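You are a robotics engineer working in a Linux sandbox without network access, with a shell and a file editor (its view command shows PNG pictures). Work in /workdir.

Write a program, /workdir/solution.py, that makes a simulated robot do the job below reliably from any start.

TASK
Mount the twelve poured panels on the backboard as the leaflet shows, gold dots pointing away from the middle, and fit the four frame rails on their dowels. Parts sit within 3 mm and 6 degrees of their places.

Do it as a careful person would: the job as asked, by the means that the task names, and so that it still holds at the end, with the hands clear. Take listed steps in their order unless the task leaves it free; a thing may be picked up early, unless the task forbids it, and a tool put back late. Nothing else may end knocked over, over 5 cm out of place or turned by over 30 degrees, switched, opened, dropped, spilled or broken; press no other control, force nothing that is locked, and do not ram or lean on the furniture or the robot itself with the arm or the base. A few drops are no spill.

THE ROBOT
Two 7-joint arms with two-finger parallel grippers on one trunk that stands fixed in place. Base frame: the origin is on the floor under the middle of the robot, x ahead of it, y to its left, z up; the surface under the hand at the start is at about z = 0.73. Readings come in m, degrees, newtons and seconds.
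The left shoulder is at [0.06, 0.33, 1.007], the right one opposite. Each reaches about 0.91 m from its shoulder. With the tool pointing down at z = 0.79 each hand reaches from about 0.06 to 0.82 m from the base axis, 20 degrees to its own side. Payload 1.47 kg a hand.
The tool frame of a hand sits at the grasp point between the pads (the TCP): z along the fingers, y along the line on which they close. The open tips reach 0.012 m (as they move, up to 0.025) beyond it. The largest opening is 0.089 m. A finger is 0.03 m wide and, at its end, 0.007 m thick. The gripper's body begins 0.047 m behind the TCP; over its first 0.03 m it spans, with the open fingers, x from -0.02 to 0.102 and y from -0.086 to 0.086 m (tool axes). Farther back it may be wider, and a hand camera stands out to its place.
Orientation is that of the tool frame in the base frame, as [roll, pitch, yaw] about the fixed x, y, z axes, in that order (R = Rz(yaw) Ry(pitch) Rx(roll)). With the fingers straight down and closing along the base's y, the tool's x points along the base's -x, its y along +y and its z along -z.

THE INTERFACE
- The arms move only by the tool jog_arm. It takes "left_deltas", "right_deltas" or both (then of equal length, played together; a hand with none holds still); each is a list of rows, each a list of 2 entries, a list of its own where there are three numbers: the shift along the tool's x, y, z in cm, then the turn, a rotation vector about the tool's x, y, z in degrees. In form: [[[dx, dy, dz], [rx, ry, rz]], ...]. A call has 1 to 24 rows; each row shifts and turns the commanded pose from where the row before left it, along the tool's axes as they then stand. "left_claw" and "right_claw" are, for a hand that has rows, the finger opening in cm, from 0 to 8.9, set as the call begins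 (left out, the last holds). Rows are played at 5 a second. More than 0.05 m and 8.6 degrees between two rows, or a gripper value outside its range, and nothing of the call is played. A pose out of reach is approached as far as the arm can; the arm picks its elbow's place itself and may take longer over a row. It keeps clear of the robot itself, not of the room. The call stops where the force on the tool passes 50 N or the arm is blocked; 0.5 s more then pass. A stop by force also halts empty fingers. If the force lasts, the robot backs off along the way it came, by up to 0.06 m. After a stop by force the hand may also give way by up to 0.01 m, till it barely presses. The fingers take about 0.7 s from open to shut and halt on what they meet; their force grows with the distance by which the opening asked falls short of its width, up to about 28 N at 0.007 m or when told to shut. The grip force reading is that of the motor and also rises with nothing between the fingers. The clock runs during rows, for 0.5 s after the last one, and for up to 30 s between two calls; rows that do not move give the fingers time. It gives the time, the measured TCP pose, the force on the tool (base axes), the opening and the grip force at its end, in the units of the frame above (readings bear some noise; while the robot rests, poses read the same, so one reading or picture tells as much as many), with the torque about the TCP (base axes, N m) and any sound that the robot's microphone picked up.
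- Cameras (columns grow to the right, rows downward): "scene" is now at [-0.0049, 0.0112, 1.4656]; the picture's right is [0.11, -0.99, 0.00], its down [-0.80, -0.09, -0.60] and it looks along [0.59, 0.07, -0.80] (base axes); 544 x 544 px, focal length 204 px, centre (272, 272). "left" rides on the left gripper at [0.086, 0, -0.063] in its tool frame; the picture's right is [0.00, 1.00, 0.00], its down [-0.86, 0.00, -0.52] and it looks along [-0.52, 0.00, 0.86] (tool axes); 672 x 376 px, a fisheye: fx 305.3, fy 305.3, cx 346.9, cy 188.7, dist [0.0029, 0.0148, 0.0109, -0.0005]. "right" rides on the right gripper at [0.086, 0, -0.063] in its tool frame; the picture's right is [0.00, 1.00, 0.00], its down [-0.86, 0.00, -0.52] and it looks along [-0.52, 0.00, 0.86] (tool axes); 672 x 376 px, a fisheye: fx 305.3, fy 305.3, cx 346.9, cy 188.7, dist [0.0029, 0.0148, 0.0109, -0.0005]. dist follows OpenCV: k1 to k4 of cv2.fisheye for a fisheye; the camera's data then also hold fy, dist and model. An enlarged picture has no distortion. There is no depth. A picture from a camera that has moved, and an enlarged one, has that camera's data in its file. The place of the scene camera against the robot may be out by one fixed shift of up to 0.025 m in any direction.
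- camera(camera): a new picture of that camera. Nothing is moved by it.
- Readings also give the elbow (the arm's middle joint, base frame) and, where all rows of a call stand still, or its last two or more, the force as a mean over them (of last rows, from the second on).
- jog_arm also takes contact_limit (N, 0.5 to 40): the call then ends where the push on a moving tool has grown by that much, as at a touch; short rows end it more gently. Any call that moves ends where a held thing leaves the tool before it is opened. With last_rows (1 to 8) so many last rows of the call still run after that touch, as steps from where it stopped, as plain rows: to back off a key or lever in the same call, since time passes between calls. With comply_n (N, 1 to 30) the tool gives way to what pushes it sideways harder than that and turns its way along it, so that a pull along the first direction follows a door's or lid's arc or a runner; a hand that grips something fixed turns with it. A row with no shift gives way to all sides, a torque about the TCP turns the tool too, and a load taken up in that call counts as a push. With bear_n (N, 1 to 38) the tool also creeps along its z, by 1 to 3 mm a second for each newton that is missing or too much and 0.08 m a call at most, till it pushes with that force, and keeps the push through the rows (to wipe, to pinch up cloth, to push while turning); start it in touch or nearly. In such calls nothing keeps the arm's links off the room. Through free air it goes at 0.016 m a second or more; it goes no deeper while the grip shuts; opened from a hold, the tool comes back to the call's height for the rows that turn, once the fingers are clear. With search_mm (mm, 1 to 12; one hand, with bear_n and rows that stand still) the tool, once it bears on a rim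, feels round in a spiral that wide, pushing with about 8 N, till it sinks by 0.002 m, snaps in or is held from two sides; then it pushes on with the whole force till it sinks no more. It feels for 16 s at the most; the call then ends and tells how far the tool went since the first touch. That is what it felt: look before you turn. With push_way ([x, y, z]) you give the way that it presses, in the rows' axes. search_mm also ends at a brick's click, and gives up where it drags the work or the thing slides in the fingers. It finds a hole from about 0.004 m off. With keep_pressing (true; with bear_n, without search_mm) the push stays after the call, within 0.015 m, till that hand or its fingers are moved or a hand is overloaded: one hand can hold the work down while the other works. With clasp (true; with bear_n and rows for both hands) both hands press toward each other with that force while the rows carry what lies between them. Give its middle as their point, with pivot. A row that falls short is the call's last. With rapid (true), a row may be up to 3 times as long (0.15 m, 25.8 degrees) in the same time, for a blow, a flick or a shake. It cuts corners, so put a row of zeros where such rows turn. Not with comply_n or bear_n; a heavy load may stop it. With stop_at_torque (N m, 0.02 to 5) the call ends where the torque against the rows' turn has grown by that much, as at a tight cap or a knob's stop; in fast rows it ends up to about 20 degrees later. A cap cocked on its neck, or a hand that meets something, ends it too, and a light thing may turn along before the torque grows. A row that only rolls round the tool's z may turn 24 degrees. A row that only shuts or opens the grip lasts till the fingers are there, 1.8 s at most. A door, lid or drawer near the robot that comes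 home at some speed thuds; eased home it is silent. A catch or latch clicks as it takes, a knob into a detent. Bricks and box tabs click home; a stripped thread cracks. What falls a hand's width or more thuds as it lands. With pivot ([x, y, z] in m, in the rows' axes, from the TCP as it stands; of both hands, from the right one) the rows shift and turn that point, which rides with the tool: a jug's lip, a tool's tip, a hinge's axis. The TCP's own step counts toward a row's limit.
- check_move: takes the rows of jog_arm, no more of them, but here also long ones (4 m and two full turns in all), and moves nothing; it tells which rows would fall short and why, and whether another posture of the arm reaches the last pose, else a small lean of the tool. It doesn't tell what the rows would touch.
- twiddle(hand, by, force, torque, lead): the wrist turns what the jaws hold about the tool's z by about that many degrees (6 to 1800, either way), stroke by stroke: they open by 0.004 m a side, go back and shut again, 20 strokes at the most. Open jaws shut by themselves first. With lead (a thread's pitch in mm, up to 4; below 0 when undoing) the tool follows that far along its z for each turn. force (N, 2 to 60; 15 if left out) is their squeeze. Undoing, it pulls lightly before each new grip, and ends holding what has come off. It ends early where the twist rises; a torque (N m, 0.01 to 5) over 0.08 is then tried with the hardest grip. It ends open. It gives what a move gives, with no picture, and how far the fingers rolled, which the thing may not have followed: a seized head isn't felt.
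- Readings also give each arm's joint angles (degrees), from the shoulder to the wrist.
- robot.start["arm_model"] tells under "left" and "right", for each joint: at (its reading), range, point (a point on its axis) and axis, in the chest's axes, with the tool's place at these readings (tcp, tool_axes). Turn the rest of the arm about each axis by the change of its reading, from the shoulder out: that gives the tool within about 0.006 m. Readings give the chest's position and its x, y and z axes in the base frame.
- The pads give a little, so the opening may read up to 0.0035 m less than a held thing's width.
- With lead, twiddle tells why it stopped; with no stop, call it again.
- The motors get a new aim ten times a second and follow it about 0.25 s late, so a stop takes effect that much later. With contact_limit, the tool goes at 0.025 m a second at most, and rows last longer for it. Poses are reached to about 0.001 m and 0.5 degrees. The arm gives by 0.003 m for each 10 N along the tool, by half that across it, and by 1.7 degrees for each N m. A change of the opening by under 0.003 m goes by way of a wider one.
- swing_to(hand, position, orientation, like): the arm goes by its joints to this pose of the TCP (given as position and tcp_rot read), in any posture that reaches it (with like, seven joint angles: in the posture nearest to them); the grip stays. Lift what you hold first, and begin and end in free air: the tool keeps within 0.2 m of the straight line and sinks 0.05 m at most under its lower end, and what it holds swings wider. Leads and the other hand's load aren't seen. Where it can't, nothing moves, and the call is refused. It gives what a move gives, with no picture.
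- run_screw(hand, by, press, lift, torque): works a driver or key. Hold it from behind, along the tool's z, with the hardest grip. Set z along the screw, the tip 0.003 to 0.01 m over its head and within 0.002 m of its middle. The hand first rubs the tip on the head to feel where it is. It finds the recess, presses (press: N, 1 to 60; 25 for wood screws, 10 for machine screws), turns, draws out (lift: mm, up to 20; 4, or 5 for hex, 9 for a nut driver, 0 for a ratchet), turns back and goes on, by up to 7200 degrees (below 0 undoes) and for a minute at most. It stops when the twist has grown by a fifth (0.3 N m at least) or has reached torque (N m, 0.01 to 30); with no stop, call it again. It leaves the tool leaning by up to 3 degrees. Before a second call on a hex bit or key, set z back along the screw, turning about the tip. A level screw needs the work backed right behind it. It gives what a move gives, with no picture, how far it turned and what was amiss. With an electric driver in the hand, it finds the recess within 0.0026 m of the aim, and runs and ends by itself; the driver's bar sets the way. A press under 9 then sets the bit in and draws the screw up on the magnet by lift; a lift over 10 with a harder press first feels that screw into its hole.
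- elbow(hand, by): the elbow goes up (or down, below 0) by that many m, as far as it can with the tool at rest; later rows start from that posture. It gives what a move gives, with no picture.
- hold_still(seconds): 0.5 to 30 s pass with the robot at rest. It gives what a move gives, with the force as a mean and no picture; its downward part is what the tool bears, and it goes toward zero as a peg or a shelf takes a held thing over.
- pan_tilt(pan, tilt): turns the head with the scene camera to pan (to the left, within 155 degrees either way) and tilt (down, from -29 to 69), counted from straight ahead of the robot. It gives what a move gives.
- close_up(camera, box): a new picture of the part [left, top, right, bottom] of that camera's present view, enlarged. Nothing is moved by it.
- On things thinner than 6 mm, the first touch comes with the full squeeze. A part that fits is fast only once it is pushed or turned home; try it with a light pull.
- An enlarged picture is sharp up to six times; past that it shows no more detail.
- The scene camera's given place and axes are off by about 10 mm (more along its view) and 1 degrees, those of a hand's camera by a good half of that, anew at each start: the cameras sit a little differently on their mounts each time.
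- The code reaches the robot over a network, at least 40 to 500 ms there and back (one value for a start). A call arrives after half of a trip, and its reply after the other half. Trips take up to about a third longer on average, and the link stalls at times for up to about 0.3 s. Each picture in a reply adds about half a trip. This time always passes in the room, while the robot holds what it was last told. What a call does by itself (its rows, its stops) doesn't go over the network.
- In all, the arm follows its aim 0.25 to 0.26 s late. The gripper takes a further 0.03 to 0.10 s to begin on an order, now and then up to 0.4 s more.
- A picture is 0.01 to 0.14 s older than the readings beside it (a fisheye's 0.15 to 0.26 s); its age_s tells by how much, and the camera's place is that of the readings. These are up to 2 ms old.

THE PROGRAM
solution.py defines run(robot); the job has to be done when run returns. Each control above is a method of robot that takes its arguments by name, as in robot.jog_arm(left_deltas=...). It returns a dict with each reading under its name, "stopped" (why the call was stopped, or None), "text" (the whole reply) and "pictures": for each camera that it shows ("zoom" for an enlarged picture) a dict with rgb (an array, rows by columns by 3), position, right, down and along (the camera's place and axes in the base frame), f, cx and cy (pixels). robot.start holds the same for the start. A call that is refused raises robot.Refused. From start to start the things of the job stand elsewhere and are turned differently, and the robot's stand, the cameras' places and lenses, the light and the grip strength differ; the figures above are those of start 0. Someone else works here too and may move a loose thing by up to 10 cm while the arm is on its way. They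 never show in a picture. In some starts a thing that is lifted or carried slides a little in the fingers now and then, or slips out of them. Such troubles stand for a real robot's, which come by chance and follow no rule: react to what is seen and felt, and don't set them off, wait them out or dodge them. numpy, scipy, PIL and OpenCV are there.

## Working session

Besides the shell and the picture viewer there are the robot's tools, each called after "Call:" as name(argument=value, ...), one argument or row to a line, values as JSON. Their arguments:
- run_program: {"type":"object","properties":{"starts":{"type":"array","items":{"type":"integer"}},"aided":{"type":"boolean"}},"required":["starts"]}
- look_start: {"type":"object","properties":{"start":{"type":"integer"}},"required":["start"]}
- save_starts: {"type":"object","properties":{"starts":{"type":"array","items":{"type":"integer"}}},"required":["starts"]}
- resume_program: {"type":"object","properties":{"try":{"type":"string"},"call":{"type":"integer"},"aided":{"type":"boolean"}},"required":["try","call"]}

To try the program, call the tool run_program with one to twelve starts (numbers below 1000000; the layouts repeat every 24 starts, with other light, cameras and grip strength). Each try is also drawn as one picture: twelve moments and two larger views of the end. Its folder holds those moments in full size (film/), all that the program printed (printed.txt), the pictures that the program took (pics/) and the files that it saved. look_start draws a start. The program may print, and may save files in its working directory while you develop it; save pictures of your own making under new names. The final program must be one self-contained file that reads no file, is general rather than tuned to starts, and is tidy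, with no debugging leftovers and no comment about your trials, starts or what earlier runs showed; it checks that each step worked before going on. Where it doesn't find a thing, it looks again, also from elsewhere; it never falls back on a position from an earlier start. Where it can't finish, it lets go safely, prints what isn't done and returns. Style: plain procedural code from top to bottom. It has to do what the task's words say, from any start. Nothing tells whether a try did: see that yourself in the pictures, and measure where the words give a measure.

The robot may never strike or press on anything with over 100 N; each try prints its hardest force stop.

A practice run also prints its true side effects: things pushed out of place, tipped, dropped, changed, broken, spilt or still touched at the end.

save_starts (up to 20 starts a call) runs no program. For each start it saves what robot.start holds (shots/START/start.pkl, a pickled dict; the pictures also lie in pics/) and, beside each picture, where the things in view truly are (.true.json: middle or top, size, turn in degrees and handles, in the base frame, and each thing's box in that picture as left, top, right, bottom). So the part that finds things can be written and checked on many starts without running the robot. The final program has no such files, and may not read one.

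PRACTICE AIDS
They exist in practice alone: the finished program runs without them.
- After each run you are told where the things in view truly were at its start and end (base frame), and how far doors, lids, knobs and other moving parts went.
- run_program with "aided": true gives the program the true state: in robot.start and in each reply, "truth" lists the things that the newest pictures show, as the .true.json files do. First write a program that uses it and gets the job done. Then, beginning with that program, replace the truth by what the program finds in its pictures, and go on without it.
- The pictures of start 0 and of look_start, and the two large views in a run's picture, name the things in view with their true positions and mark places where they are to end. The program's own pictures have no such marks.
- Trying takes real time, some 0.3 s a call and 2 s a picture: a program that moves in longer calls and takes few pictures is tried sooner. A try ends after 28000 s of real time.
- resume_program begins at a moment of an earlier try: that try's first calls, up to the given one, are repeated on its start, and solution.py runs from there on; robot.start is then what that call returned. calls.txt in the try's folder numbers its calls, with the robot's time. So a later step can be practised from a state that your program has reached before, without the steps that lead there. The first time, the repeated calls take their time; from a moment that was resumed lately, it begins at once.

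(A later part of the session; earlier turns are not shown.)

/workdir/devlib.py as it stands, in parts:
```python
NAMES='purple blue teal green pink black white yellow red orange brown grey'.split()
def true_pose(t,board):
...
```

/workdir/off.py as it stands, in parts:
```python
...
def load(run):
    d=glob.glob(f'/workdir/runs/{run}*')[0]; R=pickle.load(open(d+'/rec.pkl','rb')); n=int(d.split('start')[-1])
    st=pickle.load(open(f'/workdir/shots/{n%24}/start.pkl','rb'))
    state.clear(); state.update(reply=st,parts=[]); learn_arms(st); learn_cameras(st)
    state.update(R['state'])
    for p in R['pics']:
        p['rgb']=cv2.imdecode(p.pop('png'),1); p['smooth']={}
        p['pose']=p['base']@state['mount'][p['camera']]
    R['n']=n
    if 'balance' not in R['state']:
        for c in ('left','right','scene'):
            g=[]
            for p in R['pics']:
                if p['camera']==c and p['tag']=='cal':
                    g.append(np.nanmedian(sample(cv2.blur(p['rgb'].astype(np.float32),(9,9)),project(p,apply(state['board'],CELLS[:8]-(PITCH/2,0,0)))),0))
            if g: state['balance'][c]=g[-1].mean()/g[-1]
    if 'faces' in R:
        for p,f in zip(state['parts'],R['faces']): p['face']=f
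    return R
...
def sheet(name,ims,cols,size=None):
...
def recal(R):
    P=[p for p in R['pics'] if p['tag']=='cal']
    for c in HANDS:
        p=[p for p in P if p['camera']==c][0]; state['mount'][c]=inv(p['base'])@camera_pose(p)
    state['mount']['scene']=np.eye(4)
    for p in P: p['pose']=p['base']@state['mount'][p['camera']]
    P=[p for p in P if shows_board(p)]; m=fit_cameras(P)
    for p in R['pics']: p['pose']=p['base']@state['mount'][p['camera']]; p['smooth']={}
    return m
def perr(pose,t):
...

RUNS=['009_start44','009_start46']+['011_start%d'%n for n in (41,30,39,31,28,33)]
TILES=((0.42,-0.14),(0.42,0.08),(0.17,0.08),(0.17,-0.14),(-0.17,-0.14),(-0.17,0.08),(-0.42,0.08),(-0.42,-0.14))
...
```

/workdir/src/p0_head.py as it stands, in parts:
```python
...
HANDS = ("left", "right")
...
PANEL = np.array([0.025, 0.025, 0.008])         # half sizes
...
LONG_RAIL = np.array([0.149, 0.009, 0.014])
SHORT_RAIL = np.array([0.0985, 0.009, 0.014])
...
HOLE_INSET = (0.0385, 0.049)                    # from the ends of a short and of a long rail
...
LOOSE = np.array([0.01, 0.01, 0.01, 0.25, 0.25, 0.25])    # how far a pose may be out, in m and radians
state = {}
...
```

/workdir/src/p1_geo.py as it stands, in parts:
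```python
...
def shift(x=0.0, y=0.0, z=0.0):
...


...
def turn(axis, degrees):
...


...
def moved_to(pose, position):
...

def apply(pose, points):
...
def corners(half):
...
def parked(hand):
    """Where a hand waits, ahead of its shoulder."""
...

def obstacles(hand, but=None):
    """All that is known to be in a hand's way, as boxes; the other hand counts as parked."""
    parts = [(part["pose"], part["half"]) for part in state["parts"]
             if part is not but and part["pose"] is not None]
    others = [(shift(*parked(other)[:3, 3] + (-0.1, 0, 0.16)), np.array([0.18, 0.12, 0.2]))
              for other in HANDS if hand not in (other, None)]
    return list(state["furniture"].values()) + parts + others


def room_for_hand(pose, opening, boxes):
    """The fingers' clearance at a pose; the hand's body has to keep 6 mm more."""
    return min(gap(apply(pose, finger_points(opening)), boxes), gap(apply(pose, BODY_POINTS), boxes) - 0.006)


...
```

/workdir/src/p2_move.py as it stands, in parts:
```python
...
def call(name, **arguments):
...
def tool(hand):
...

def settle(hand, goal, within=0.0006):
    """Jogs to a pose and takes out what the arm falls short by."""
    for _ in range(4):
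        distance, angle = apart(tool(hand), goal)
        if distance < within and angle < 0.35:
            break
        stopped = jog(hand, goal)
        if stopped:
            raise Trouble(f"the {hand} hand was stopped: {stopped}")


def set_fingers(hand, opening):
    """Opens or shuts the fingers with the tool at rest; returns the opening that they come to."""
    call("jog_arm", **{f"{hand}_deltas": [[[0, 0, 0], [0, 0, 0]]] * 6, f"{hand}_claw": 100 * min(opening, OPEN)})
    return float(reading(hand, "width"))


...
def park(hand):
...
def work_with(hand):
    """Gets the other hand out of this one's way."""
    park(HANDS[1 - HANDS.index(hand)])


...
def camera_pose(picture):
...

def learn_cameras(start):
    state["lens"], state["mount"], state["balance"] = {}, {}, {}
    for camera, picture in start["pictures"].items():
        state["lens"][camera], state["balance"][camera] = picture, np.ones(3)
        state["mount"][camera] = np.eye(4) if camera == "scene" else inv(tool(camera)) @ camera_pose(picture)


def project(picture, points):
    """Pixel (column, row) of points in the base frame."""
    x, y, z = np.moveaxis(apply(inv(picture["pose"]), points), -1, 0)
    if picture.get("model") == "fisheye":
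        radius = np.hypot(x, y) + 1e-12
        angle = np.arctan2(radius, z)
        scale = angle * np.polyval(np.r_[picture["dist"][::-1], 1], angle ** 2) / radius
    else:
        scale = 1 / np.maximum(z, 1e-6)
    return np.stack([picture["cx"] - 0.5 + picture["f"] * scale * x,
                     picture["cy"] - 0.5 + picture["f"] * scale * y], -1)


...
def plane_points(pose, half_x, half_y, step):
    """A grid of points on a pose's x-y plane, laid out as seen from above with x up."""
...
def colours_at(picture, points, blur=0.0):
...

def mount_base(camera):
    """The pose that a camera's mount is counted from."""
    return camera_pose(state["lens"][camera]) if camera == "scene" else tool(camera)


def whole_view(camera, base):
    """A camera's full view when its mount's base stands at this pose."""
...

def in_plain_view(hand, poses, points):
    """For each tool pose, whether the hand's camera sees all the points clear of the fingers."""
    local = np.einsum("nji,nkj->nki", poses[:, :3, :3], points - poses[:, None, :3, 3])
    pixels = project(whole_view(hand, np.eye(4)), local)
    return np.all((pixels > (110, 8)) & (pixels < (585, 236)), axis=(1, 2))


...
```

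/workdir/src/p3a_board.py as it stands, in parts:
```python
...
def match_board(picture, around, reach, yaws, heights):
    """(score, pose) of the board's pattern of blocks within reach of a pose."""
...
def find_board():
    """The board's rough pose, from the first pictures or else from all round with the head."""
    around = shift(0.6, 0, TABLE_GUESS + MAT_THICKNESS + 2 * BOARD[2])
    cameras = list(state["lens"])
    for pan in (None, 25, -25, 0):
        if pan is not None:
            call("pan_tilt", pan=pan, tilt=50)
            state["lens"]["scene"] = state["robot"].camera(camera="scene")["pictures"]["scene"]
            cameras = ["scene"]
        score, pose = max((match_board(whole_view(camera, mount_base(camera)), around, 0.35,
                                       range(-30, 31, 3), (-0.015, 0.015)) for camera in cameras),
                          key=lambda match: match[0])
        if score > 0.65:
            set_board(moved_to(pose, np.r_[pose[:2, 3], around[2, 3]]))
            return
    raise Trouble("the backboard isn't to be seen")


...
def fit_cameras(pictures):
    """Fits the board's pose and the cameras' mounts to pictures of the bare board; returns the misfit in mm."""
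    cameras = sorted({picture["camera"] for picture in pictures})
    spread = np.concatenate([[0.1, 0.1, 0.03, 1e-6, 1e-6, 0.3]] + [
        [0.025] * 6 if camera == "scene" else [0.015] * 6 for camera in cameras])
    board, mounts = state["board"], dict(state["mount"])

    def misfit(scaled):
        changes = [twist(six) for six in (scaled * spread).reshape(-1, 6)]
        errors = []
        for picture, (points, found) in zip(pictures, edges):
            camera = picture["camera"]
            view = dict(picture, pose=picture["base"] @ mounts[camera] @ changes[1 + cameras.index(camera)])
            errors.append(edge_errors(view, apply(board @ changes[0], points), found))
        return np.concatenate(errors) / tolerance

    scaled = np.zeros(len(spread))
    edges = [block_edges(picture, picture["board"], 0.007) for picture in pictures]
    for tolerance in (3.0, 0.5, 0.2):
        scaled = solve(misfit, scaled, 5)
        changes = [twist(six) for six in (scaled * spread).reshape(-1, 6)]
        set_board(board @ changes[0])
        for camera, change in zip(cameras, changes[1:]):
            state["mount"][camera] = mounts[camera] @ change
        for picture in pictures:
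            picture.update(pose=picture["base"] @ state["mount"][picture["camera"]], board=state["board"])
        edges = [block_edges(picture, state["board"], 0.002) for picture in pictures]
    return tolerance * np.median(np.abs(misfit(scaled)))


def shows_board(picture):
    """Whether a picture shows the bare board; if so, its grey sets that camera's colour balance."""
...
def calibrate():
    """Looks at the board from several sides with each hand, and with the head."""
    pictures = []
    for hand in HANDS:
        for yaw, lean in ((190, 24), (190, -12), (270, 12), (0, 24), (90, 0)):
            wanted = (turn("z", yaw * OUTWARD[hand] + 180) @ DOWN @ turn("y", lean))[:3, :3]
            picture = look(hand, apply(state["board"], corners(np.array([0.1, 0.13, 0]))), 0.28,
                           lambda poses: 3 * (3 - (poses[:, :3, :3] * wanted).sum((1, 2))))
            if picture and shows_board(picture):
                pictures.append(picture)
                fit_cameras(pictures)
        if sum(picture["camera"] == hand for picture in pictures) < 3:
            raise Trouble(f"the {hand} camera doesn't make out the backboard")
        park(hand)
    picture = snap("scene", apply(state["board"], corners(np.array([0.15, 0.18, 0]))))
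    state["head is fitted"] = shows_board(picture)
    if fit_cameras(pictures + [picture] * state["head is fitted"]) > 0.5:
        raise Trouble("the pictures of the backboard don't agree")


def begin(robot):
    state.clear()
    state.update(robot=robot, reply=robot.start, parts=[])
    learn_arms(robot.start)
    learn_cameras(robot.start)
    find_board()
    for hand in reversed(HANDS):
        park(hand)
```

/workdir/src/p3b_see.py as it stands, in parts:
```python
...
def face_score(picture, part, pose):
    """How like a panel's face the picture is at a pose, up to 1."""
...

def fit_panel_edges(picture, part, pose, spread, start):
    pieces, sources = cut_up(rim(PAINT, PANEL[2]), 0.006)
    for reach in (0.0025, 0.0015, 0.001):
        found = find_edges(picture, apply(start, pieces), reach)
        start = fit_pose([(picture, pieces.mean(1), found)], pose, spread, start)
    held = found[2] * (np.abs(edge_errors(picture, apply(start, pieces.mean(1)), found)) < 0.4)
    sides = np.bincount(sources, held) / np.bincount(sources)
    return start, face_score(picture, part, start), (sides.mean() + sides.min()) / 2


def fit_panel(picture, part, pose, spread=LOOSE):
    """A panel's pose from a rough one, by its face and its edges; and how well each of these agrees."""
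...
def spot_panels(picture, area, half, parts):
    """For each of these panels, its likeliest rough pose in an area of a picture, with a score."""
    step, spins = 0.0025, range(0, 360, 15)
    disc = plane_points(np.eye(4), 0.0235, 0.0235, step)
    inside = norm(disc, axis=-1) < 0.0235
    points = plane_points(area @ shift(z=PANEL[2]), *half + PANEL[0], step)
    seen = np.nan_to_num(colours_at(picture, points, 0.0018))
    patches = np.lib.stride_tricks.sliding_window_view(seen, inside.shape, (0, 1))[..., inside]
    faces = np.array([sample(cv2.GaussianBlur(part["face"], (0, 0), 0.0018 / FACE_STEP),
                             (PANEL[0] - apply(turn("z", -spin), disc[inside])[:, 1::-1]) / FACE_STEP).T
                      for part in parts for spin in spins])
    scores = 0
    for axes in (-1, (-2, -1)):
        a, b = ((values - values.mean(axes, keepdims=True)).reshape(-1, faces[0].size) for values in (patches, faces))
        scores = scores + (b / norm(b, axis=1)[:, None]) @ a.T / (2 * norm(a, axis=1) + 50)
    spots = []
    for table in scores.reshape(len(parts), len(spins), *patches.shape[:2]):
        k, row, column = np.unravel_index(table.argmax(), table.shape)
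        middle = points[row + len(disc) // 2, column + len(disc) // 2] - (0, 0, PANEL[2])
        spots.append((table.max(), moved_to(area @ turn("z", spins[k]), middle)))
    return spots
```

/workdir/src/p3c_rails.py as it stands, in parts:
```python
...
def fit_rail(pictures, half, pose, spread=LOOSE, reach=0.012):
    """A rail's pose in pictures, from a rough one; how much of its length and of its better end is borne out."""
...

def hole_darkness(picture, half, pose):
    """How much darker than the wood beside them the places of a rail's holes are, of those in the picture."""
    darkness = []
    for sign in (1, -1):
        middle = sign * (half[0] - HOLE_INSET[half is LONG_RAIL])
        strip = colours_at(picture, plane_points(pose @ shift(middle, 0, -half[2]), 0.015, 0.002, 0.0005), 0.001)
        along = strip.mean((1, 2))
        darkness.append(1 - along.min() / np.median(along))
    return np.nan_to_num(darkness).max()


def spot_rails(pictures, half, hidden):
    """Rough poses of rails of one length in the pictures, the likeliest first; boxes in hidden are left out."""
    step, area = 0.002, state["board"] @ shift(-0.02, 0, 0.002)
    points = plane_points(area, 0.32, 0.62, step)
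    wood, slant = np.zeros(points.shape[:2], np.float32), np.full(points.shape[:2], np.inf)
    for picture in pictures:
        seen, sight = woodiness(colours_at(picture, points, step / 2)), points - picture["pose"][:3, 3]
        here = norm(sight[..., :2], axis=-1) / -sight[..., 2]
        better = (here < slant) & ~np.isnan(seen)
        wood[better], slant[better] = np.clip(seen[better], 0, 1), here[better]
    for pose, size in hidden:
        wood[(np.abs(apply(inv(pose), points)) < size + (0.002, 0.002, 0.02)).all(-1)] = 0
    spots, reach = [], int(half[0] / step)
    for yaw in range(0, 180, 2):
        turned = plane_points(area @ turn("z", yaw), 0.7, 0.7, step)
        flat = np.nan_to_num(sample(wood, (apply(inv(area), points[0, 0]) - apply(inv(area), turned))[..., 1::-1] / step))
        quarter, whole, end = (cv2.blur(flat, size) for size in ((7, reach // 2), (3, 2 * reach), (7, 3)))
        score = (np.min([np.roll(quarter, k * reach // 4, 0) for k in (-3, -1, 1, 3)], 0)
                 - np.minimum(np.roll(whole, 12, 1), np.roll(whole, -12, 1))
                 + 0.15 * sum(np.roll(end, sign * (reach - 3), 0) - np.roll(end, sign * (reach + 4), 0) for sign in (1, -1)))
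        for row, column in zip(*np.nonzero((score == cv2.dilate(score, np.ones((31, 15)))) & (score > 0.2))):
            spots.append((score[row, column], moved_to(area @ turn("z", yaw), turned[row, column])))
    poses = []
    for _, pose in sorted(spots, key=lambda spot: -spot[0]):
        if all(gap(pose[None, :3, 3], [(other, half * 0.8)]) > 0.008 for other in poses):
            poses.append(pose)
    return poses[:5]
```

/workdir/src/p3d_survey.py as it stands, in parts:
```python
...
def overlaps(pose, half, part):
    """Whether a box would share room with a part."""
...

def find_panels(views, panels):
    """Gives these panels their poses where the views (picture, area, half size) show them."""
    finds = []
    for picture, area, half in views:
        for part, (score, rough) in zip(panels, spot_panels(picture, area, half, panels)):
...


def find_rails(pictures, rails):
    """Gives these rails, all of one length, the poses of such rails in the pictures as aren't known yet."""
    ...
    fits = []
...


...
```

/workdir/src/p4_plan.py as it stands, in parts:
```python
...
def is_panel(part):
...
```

View /workdir/v/a.png

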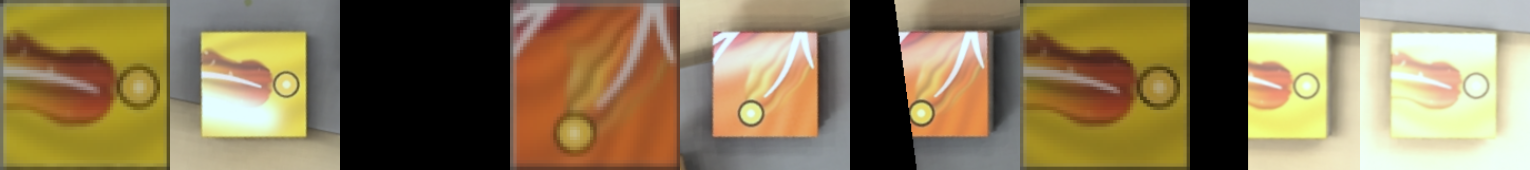

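```bash
cd /workdir && export OMP_NUM_THREADS=1 OPENBLAS_NUM_THREADS=1 && cp -r src src_v1 && python - <<'E'
def sub(f,a,b,n=1):
    s=open(f).read(); assert s.count(a)>=1,(f,a); open(f,'w').write(s.replace(a,b))
def between(f,a,b,new):
    s=open(f).read(); i=s.index(a); j=s.index(b,i) if b else len(s); open(f,'w').write(s[:i]+new+s[j:])

# --- geometry: obstacles
between('src/p1_geo.py','def obstacles(','def room_for_hand','''def other_hand(hand):
    return HANDS[1 - HANDS.index(hand)]


def part_boxes(but=None):
    return [(part["pose"], part["half"]) for part in state["parts"] if part is not but and part["pose"] is not None]


def obstacles(hand, but=None):
    """All that is known to be in a hand's way, as boxes; the other hand counts as parked unless it holds a part."""
    other = other_hand(hand)
    if state[other]["load"]:
        part, held = state[other]["load"]
        beside = [(tool(other) @ shift(0.025, 0, -0.14), np.array([0.08, 0.06, 0.16])), (tool(other) @ held, part["half"])]
    else:
        beside = [(shift(*parked(other)[:3, 3] + (-0.1, 0, 0.16)), np.array([0.18, 0.12, 0.2]))]
    return list(state["furniture"].values()) + state["felt"] + part_boxes(but) + beside


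''')
sub('src/p2_move.py','park(HANDS[1 - HANDS.index(hand)])','park(other_hand(hand))')
between('src/p2_move.py','def settle(','def set_fingers','')
sub('src/p3a_board.py','state.update(robot=robot, reply=robot.start, parts=[])','state.update(robot=robot, reply=robot.start, parts=[], felt=[])')
sub('src/p3a_board.py','''    picture = snap("scene", apply(state["board"], corners(np.array([0.15, 0.18, 0]))))
    state["head is fitted"] = shows_board(picture)
    if fit_cameras(pictures + [picture] * state["head is fitted"]) > 0.5:
''','''    if fit_cameras(pictures) > 0.5:
''')
sub('src/p3a_board.py','''    spread = np.concatenate([[0.1, 0.1, 0.03, 1e-6, 1e-6, 0.3]] + [
        [0.025] * 6 if camera == "scene" else [0.015] * 6 for camera in cameras])
''','''    spread = np.r_[0.1, 0.1, 0.03, 1e-6, 1e-6, 0.3, np.full(6 * len(cameras), 0.015)]
''')
sub('src/p3a_board.py','with each hand, and with the head."""','with each hand."""')
between('src/p2_move.py','def learn_cameras','def project','''def learn_cameras(start):
    state["lens"] = dict(start["pictures"])
    state["balance"] = {camera: np.ones(3) for camera in start["pictures"]}
    state["mount"] = {hand: inv(tool(hand)) @ camera_pose(start["pictures"][hand]) for hand in HANDS}


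''')
between('src/p2_move.py','def mount_base','def in_plain_view','''def placed(picture, camera, pose):
    """A picture along with its camera's name and pose."""
    return dict(picture, camera=camera, pose=pose, smooth={})


def snap(hand, points):
    """An enlarged picture of the part of a hand camera's view that holds these points."""
    pose = tool(hand) @ state["mount"][hand]
    size = np.array(state["lens"][hand]["rgb"].shape[1::-1])
    pixels = project(placed(state["lens"][hand], hand, pose), points)
    low = np.clip(pixels.min(0), 0, size - 40)
    high = np.clip(pixels.max(0), low + 40, size)
    reply = state["robot"].close_up(camera=hand, box=np.r_[low, high].round().astype(int).tolist())
    return dict(placed(reply["pictures"]["zoom"], hand, pose), base=tool(hand))


''')
sub('src/p2_move.py','project(whole_view(hand, np.eye(4)), local)','project(placed(state["lens"][hand], hand, state["mount"][hand]), local)')
between('src/p3a_board.py','    cameras = list(state["lens"])','        if score > 0.65:','''    pictures = dict(state["lens"])
    for pan in (None, 25, -25, 0):
        if pan is not None:
            call("pan_tilt", pan=pan, tilt=50)
            pictures = state["robot"].camera(camera="scene")["pictures"]
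        score, pose = max((match_board(placed(picture, camera, camera_pose(picture)), around, 0.35,
                                       range(-30, 31, 3), (-0.015, 0.015)) for camera, picture in pictures.items()),
                          key=lambda match: match[0])
''')

# --- spotting with runners-up
between('src/p3b_see.py','    spots = []\n    for table',None,'''    spots = []
    for table in scores.reshape(len(parts), len(spins), *patches.shape[:2]):
        best = table.max(0).astype(np.float32)
        rows, columns = np.nonzero((best == cv2.dilate(best, np.ones((11, 11)))) & (best > 0.4))
        middles = points[rows + len(disc) // 2, columns + len(disc) // 2] - (0, 0, PANEL[2])
        spots.append([(score, moved_to(area @ turn("z", spins[k]), middle))
                      for score, k, middle in zip(best[rows, columns], table.argmax(0)[rows, columns], middles)])
    return spots
''')
sub('src/p3b_see.py','"""For each of these panels, its likeliest rough pose in an area of a picture, with a score."""','"""For each of these panels, the rough poses (score, pose) that it may have in an area of a picture."""')
between('src/p3d_survey.py','def find_panels','def find_rails','''def is_free_for_panel(pose):
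    return not any(overlaps(pose, PANEL, other) for other in state["parts"] if is_panel(other))


def find_panels(views, panels):
    """Gives these panels their poses where the views (picture, area, half size) show them."""
    spots = [(score, part, picture, rough) for picture, area, half in views
             for part, found in zip(panels, spot_panels(picture, area, half, panels)) for score, rough in found]
    tries = {part["name"]: 0 for part in panels}
    for _, part, picture, rough in sorted(spots, key=lambda spot: -spot[0]):
        if part["pose"] is None and tries[part["name"]] < 12 and is_free_for_panel(rough):
            tries[part["name"]] += 1
            pose, face, edges = fit_panel(picture, part, rough)
            if face > 0.5 and edges > 0.3 and face + edges > 1.2 and is_free_for_panel(pose):
                part["pose"] = pose


''')
E
sed -i 's/state.update(reply=st,parts=\[\])/state.update(reply=st,parts=[],felt=[])/' off.py
python - <<'E'
s=open('/workdir/off.py').read()
s=s.replace("    state.update(R['state'])\n","    state.update(R['state']); state['mount']['scene']=np.eye(4)\n")
s=s.replace("P=[p for p in R['pics'] if p['tag']=='cal']\n","P=[p for p in R['pics'] if p['tag']=='cal' and p['camera']!='scene']\n")
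open('/workdir/off.py','w').write(s)
E
cat > t1.py <<'E'
exec(open('off.py').read())
def one(run):
    R=load(run); P=R['pics']; recal(R); out=[]
    state['parts']=[dict(name=n,half=PANEL,face=f,pose=None) for n,f in zip(NAMES,R['faces'])]
    S=[p for p in P if p['tag']=='survey']
    views=[(p,state['board']@shift(x,y,-0.002),np.array([0.13,0.17])) for p,(y,x) in zip(S,TILES)]
    t0=time.time(); find_panels(views,state['parts'][:12]); E=[]
    for part in state['parts'][:12]:
        t=[t for t in R['truth'] if t['name'].startswith(part['name'])][0]
        if part['pose'] is None: out.append('  MISSING '+part['name']); continue
        E.append(perr(part['pose'],t)[:4])
    # cross-confusion: each face on each other panel
    worst=0
    for part in state['parts']:
        if part['pose'] is None: continue
        p=min(S,key=lambda p:norm(project(p,part['pose'][:3,3])-(p['cx'],p['cy'])))
        for q in state['parts']:
            for spin in (0,90,180,270):
                if q is not part or spin:
                    s=face_score(p,q,part['pose']@turn('z',spin))
                    if s>worst: worst,w=s,(part['name'],q['name'],spin)
    return f"{run} {np.abs(E).max(0)} {time.time()-t0:.0f}s {out} confusion {worst:.2f} {w}"
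if __name__=='__main__':
    import multiprocessing as mp
    with mp.Pool(2) as pool: print('\n'.join(pool.map(one,RUNS)))
E
python t1.py
```

```text
009_start44 [3.2 1.4 7.5 1.1] 11s ['  MISSING yellow'] confusion 0.52 ('purple', 'grey', 180)
009_start46 [ 2.3  3.3 10.1  0.6] 9s [] confusion 0.51 ('grey', 'purple', 180)
011_start41 [1.9 2.6 8.5 0.9] 9s [] confusion 0.50 ('teal', 'teal', 180)
011_start30 [1.5 1.1 8.7 1. ] 8s [] confusion 0.54 ('grey', 'purple', 180)
011_start39 [0.9 1.  4.3 0.5] 7s [] confusion 0.51 ('teal', 'teal', 180)
011_start31 [ 4.2  2.1 12.8  1. ] 7s [] confusion 0.51 ('purple', 'grey', 180)
011_start28 [2.9 1.7 7.3 0.7] 9s [] confusion 0.49 ('teal', 'teal', 180)
011_start33 [4.7 2.  8.2 1.2] 10s [] confusion 0.51 ('teal', 'teal', 180)
```

```bash
cd /workdir && export OMP_NUM_THREADS=1 OPENBLAS_NUM_THREADS=1 && cat > ed.py <<'E'
def sub(f,a,b):
    s=open(f).read(); assert s.count(a)>=1,(f,a); open(f,'w').write(s.replace(a,b))
def between(f,a,b,new):
    s=open(f).read(); i=s.index(a); j=s.index(b,i) if b else len(s); open(f,'w').write(s[:i]+new+s[j:])
E
python - <<'E'
from ed import *
sub('src/p3b_see.py','def fit_panel_edges(','''def is_best_match(picture, part, pose):
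    """Whether no other panel, and no other way round, suits the picture better."""
    return face_score(picture, part, pose) >= max(face_score(picture, other, pose @ turn("z", spin))
                                                  for other in state["parts"][:12] for spin in (0, 90, 180, 270)) - 1e-3


def fit_panel_edges(''')
sub('src/p3d_survey.py','''            if face > 0.5 and edges > 0.3 and face + edges > 1.2 and is_free_for_panel(pose):
''','''            if face > 0.45 and face + edges > 1.2 and is_free_for_panel(pose) and is_best_match(picture, part, pose):
''')
between('src/p3c_rails.py','def hole_darkness','def spot_rails','''def hole_darkness(pictures, half, pose):
    """How much darker than the wood beside them the places of a rail's holes show, if it has this pose."""
    picture = min(pictures, key=lambda picture: apply(inv(pose), picture["pose"][:3, 3])[2])
    darkness = []
    for sign in (1, -1):
        hole = pose @ shift(sign * (half[0] - HOLE_INSET[half is LONG_RAIL]), 0, -half[2])
        along = colours_at(picture, plane_points(hole, 0.012, 0.001, 0.001), 0.0007).mean((1, 2))
        darkness.append(1 - along[8:-8].min() / min(along[:4].mean(), along[-4:].mean()))
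    return np.nan_to_num(darkness).mean()


''')
E
cat > t1.py <<'E'
exec(open('off.py').read())
ims=[]
for run in RUNS:
    R=load(run); P=R['pics']; recal(R)
    for t in R['truth']:
        if 'rail' not in t['name']: continue
        half=LONG_RAIL if 'long' in t['name'] else SHORT_RAIL
        T=true_pose(t,state['board']); c=T[:3,3]
        V=[p for p in P if p['tag']==t['name'].split()[0]]
        V=min([V[k:k+2] for k in range(0,len(V),2)],key=lambda v:sum(norm(project(p,c)-(p['cx'],p['cy'])) for p in v))
        pose=fit_rail(V,half,T,LOOSE/10,0.004)[0]
        print(run,t['name'],t['tilt'],[round(hole_darkness(V,half,pose@turn('x',a)),2) for a in (0,90,180,270)])
        if t['tilt']>80: ims+=[p['rgb'] for p in V]
sheet('a',ims,3,(520,400))
E
python t1.py
```

```text
009_start44 long frame rail 0 [np.float32(0.01), np.float32(-0.02), np.float32(-0.0), np.float32(-0.01)]
009_start44 long frame rail 0 [np.float32(0.0), np.float32(-0.0), np.float32(-0.0), np.float32(-0.03)]
009_start44 short frame rail 0 [np.float32(-0.01), np.float32(0.01), np.float32(-0.05), np.float32(-0.12)]
009_start44 short frame rail 90 [np.float32(0.16), np.float32(0.0), np.float32(-0.02), np.float32(0.01)]
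009_start46 long frame rail 0 [np.float32(0.0), np.float32(-0.0), np.float32(-0.01), np.float32(-0.03)]
009_start46 long frame rail 0 [np.float32(-0.01), np.float32(0.01), np.float32(-0.01), np.float32(0.01)]
009_start46 short frame rail 90 [np.float32(0.31), np.float32(-0.0), np.float32(0.01), np.float32(-0.01)]
009_start46 short frame rail 0 [np.float32(-0.0), np.float32(-0.05), np.float32(-0.04), np.float32(0.0)]
011_start41 long frame rail 90 [np.float32(0.02), np.float32(-0.01), np.float32(0.26), np.float32(-0.01)]
011_start41 long frame rail 0 [np.float32(0.0), np.float32(-0.02), np.float32(-0.01), np.float32(-0.0)]
011_start41 short frame rail 0 [np.float32(-0.03), np.float32(-0.01), np.float32(-0.0), np.float32(-0.01)]
011_start41 short frame rail 0 [np.float32(-0.01), np.float32(-0.01), np.float32(-0.01), np.float32(-0.0)]
011_start30 long frame rail 0 [np.float32(-0.0), np.float32(-0.01), np.float32(-0.0), np.float32(0.0)]
011_start30 long frame rail 0 [np.float32(-0.01), np.float32(-0.01), np.float32(-0.01), np.float32(-0.0)]
011_start30 short frame rail 8 [np.float32(-0.01), np.float32(-0.06), np.float32(-0.0), np.float32(-0.01)]
011_start30 short frame rail 0 [np.float32(-0.0), np.float32(-0.01), np.float32(-0.02), np.float32(0.01)]
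011_start39 long frame rail 0 [np.float32(-0.01), np.float32(0.02), np.float32(-0.0), np.float32(-0.03)]
011_start39 long frame rail 0 [np.float32(-0.0), np.float32(0.03), np.float32(-0.0), np.float32(0.0)]
011_start39 short frame rail 0 [np.float32(-0.0), np.float32(0.02), np.float32(-0.0), np.float32(0.02)]
011_start39 short frame rail 0 [np.float32(0.01), np.float32(0.01), np.float32(-0.0), np.float32(0.01)]
011_start31 long frame rail 0 [np.float32(-0.02), np.float32(0.02), np.float32(-0.0), np.float32(-0.01)]
011_start31 long frame rail 0 [np.float32(-0.01), np.float32(-0.02), np.float32(-0.0), np.float32(0.0)]
011_start31 short frame rail 0 [np.float32(-0.01), np.float32(0.02), np.float32(-0.0), np.float32(0.02)]
011_start31 short frame rail 0 [np.float32(0.0), np.float32(-0.02), np.float32(-0.01), np.float32(0.02)]
011_start28 long frame rail 0 [np.float32(-0.0), np.float32(-0.01), np.float32(-0.0), np.float32(0.02)]
011_start28 long frame rail 0 [np.float32(-0.01), np.float32(-0.0), np.float32(-0.0), np.float32(0.0)]
011_start28 short frame rail 0 [np.float32(0.01), np.float32(0.03), np.float32(-0.0), np.float32(-0.02)]
011_start28 short frame rail 0 [np.float32(0.0), np.float32(-0.0), np.float32(-0.03), np.float32(-0.03)]
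011_start33 long frame rail 0 [np.float32(-0.01), np.float32(0.02), np.float32(-0.0), np.float32(-0.04)]
011_start33 long frame rail 0 [np.float32(-0.0), np.float32(-0.02), np.float32(-0.01), np.float32(-0.0)]
011_start33 short frame rail 0 [np.float32(-0.01), np.float32(0.02), np.float32(-0.02), np.float32(0.02)]
011_start33 short frame rail 0 [np.float32(-0.01), np.float32(-0.05), np.float32(-0.05), np.float32(-0.01)]
```

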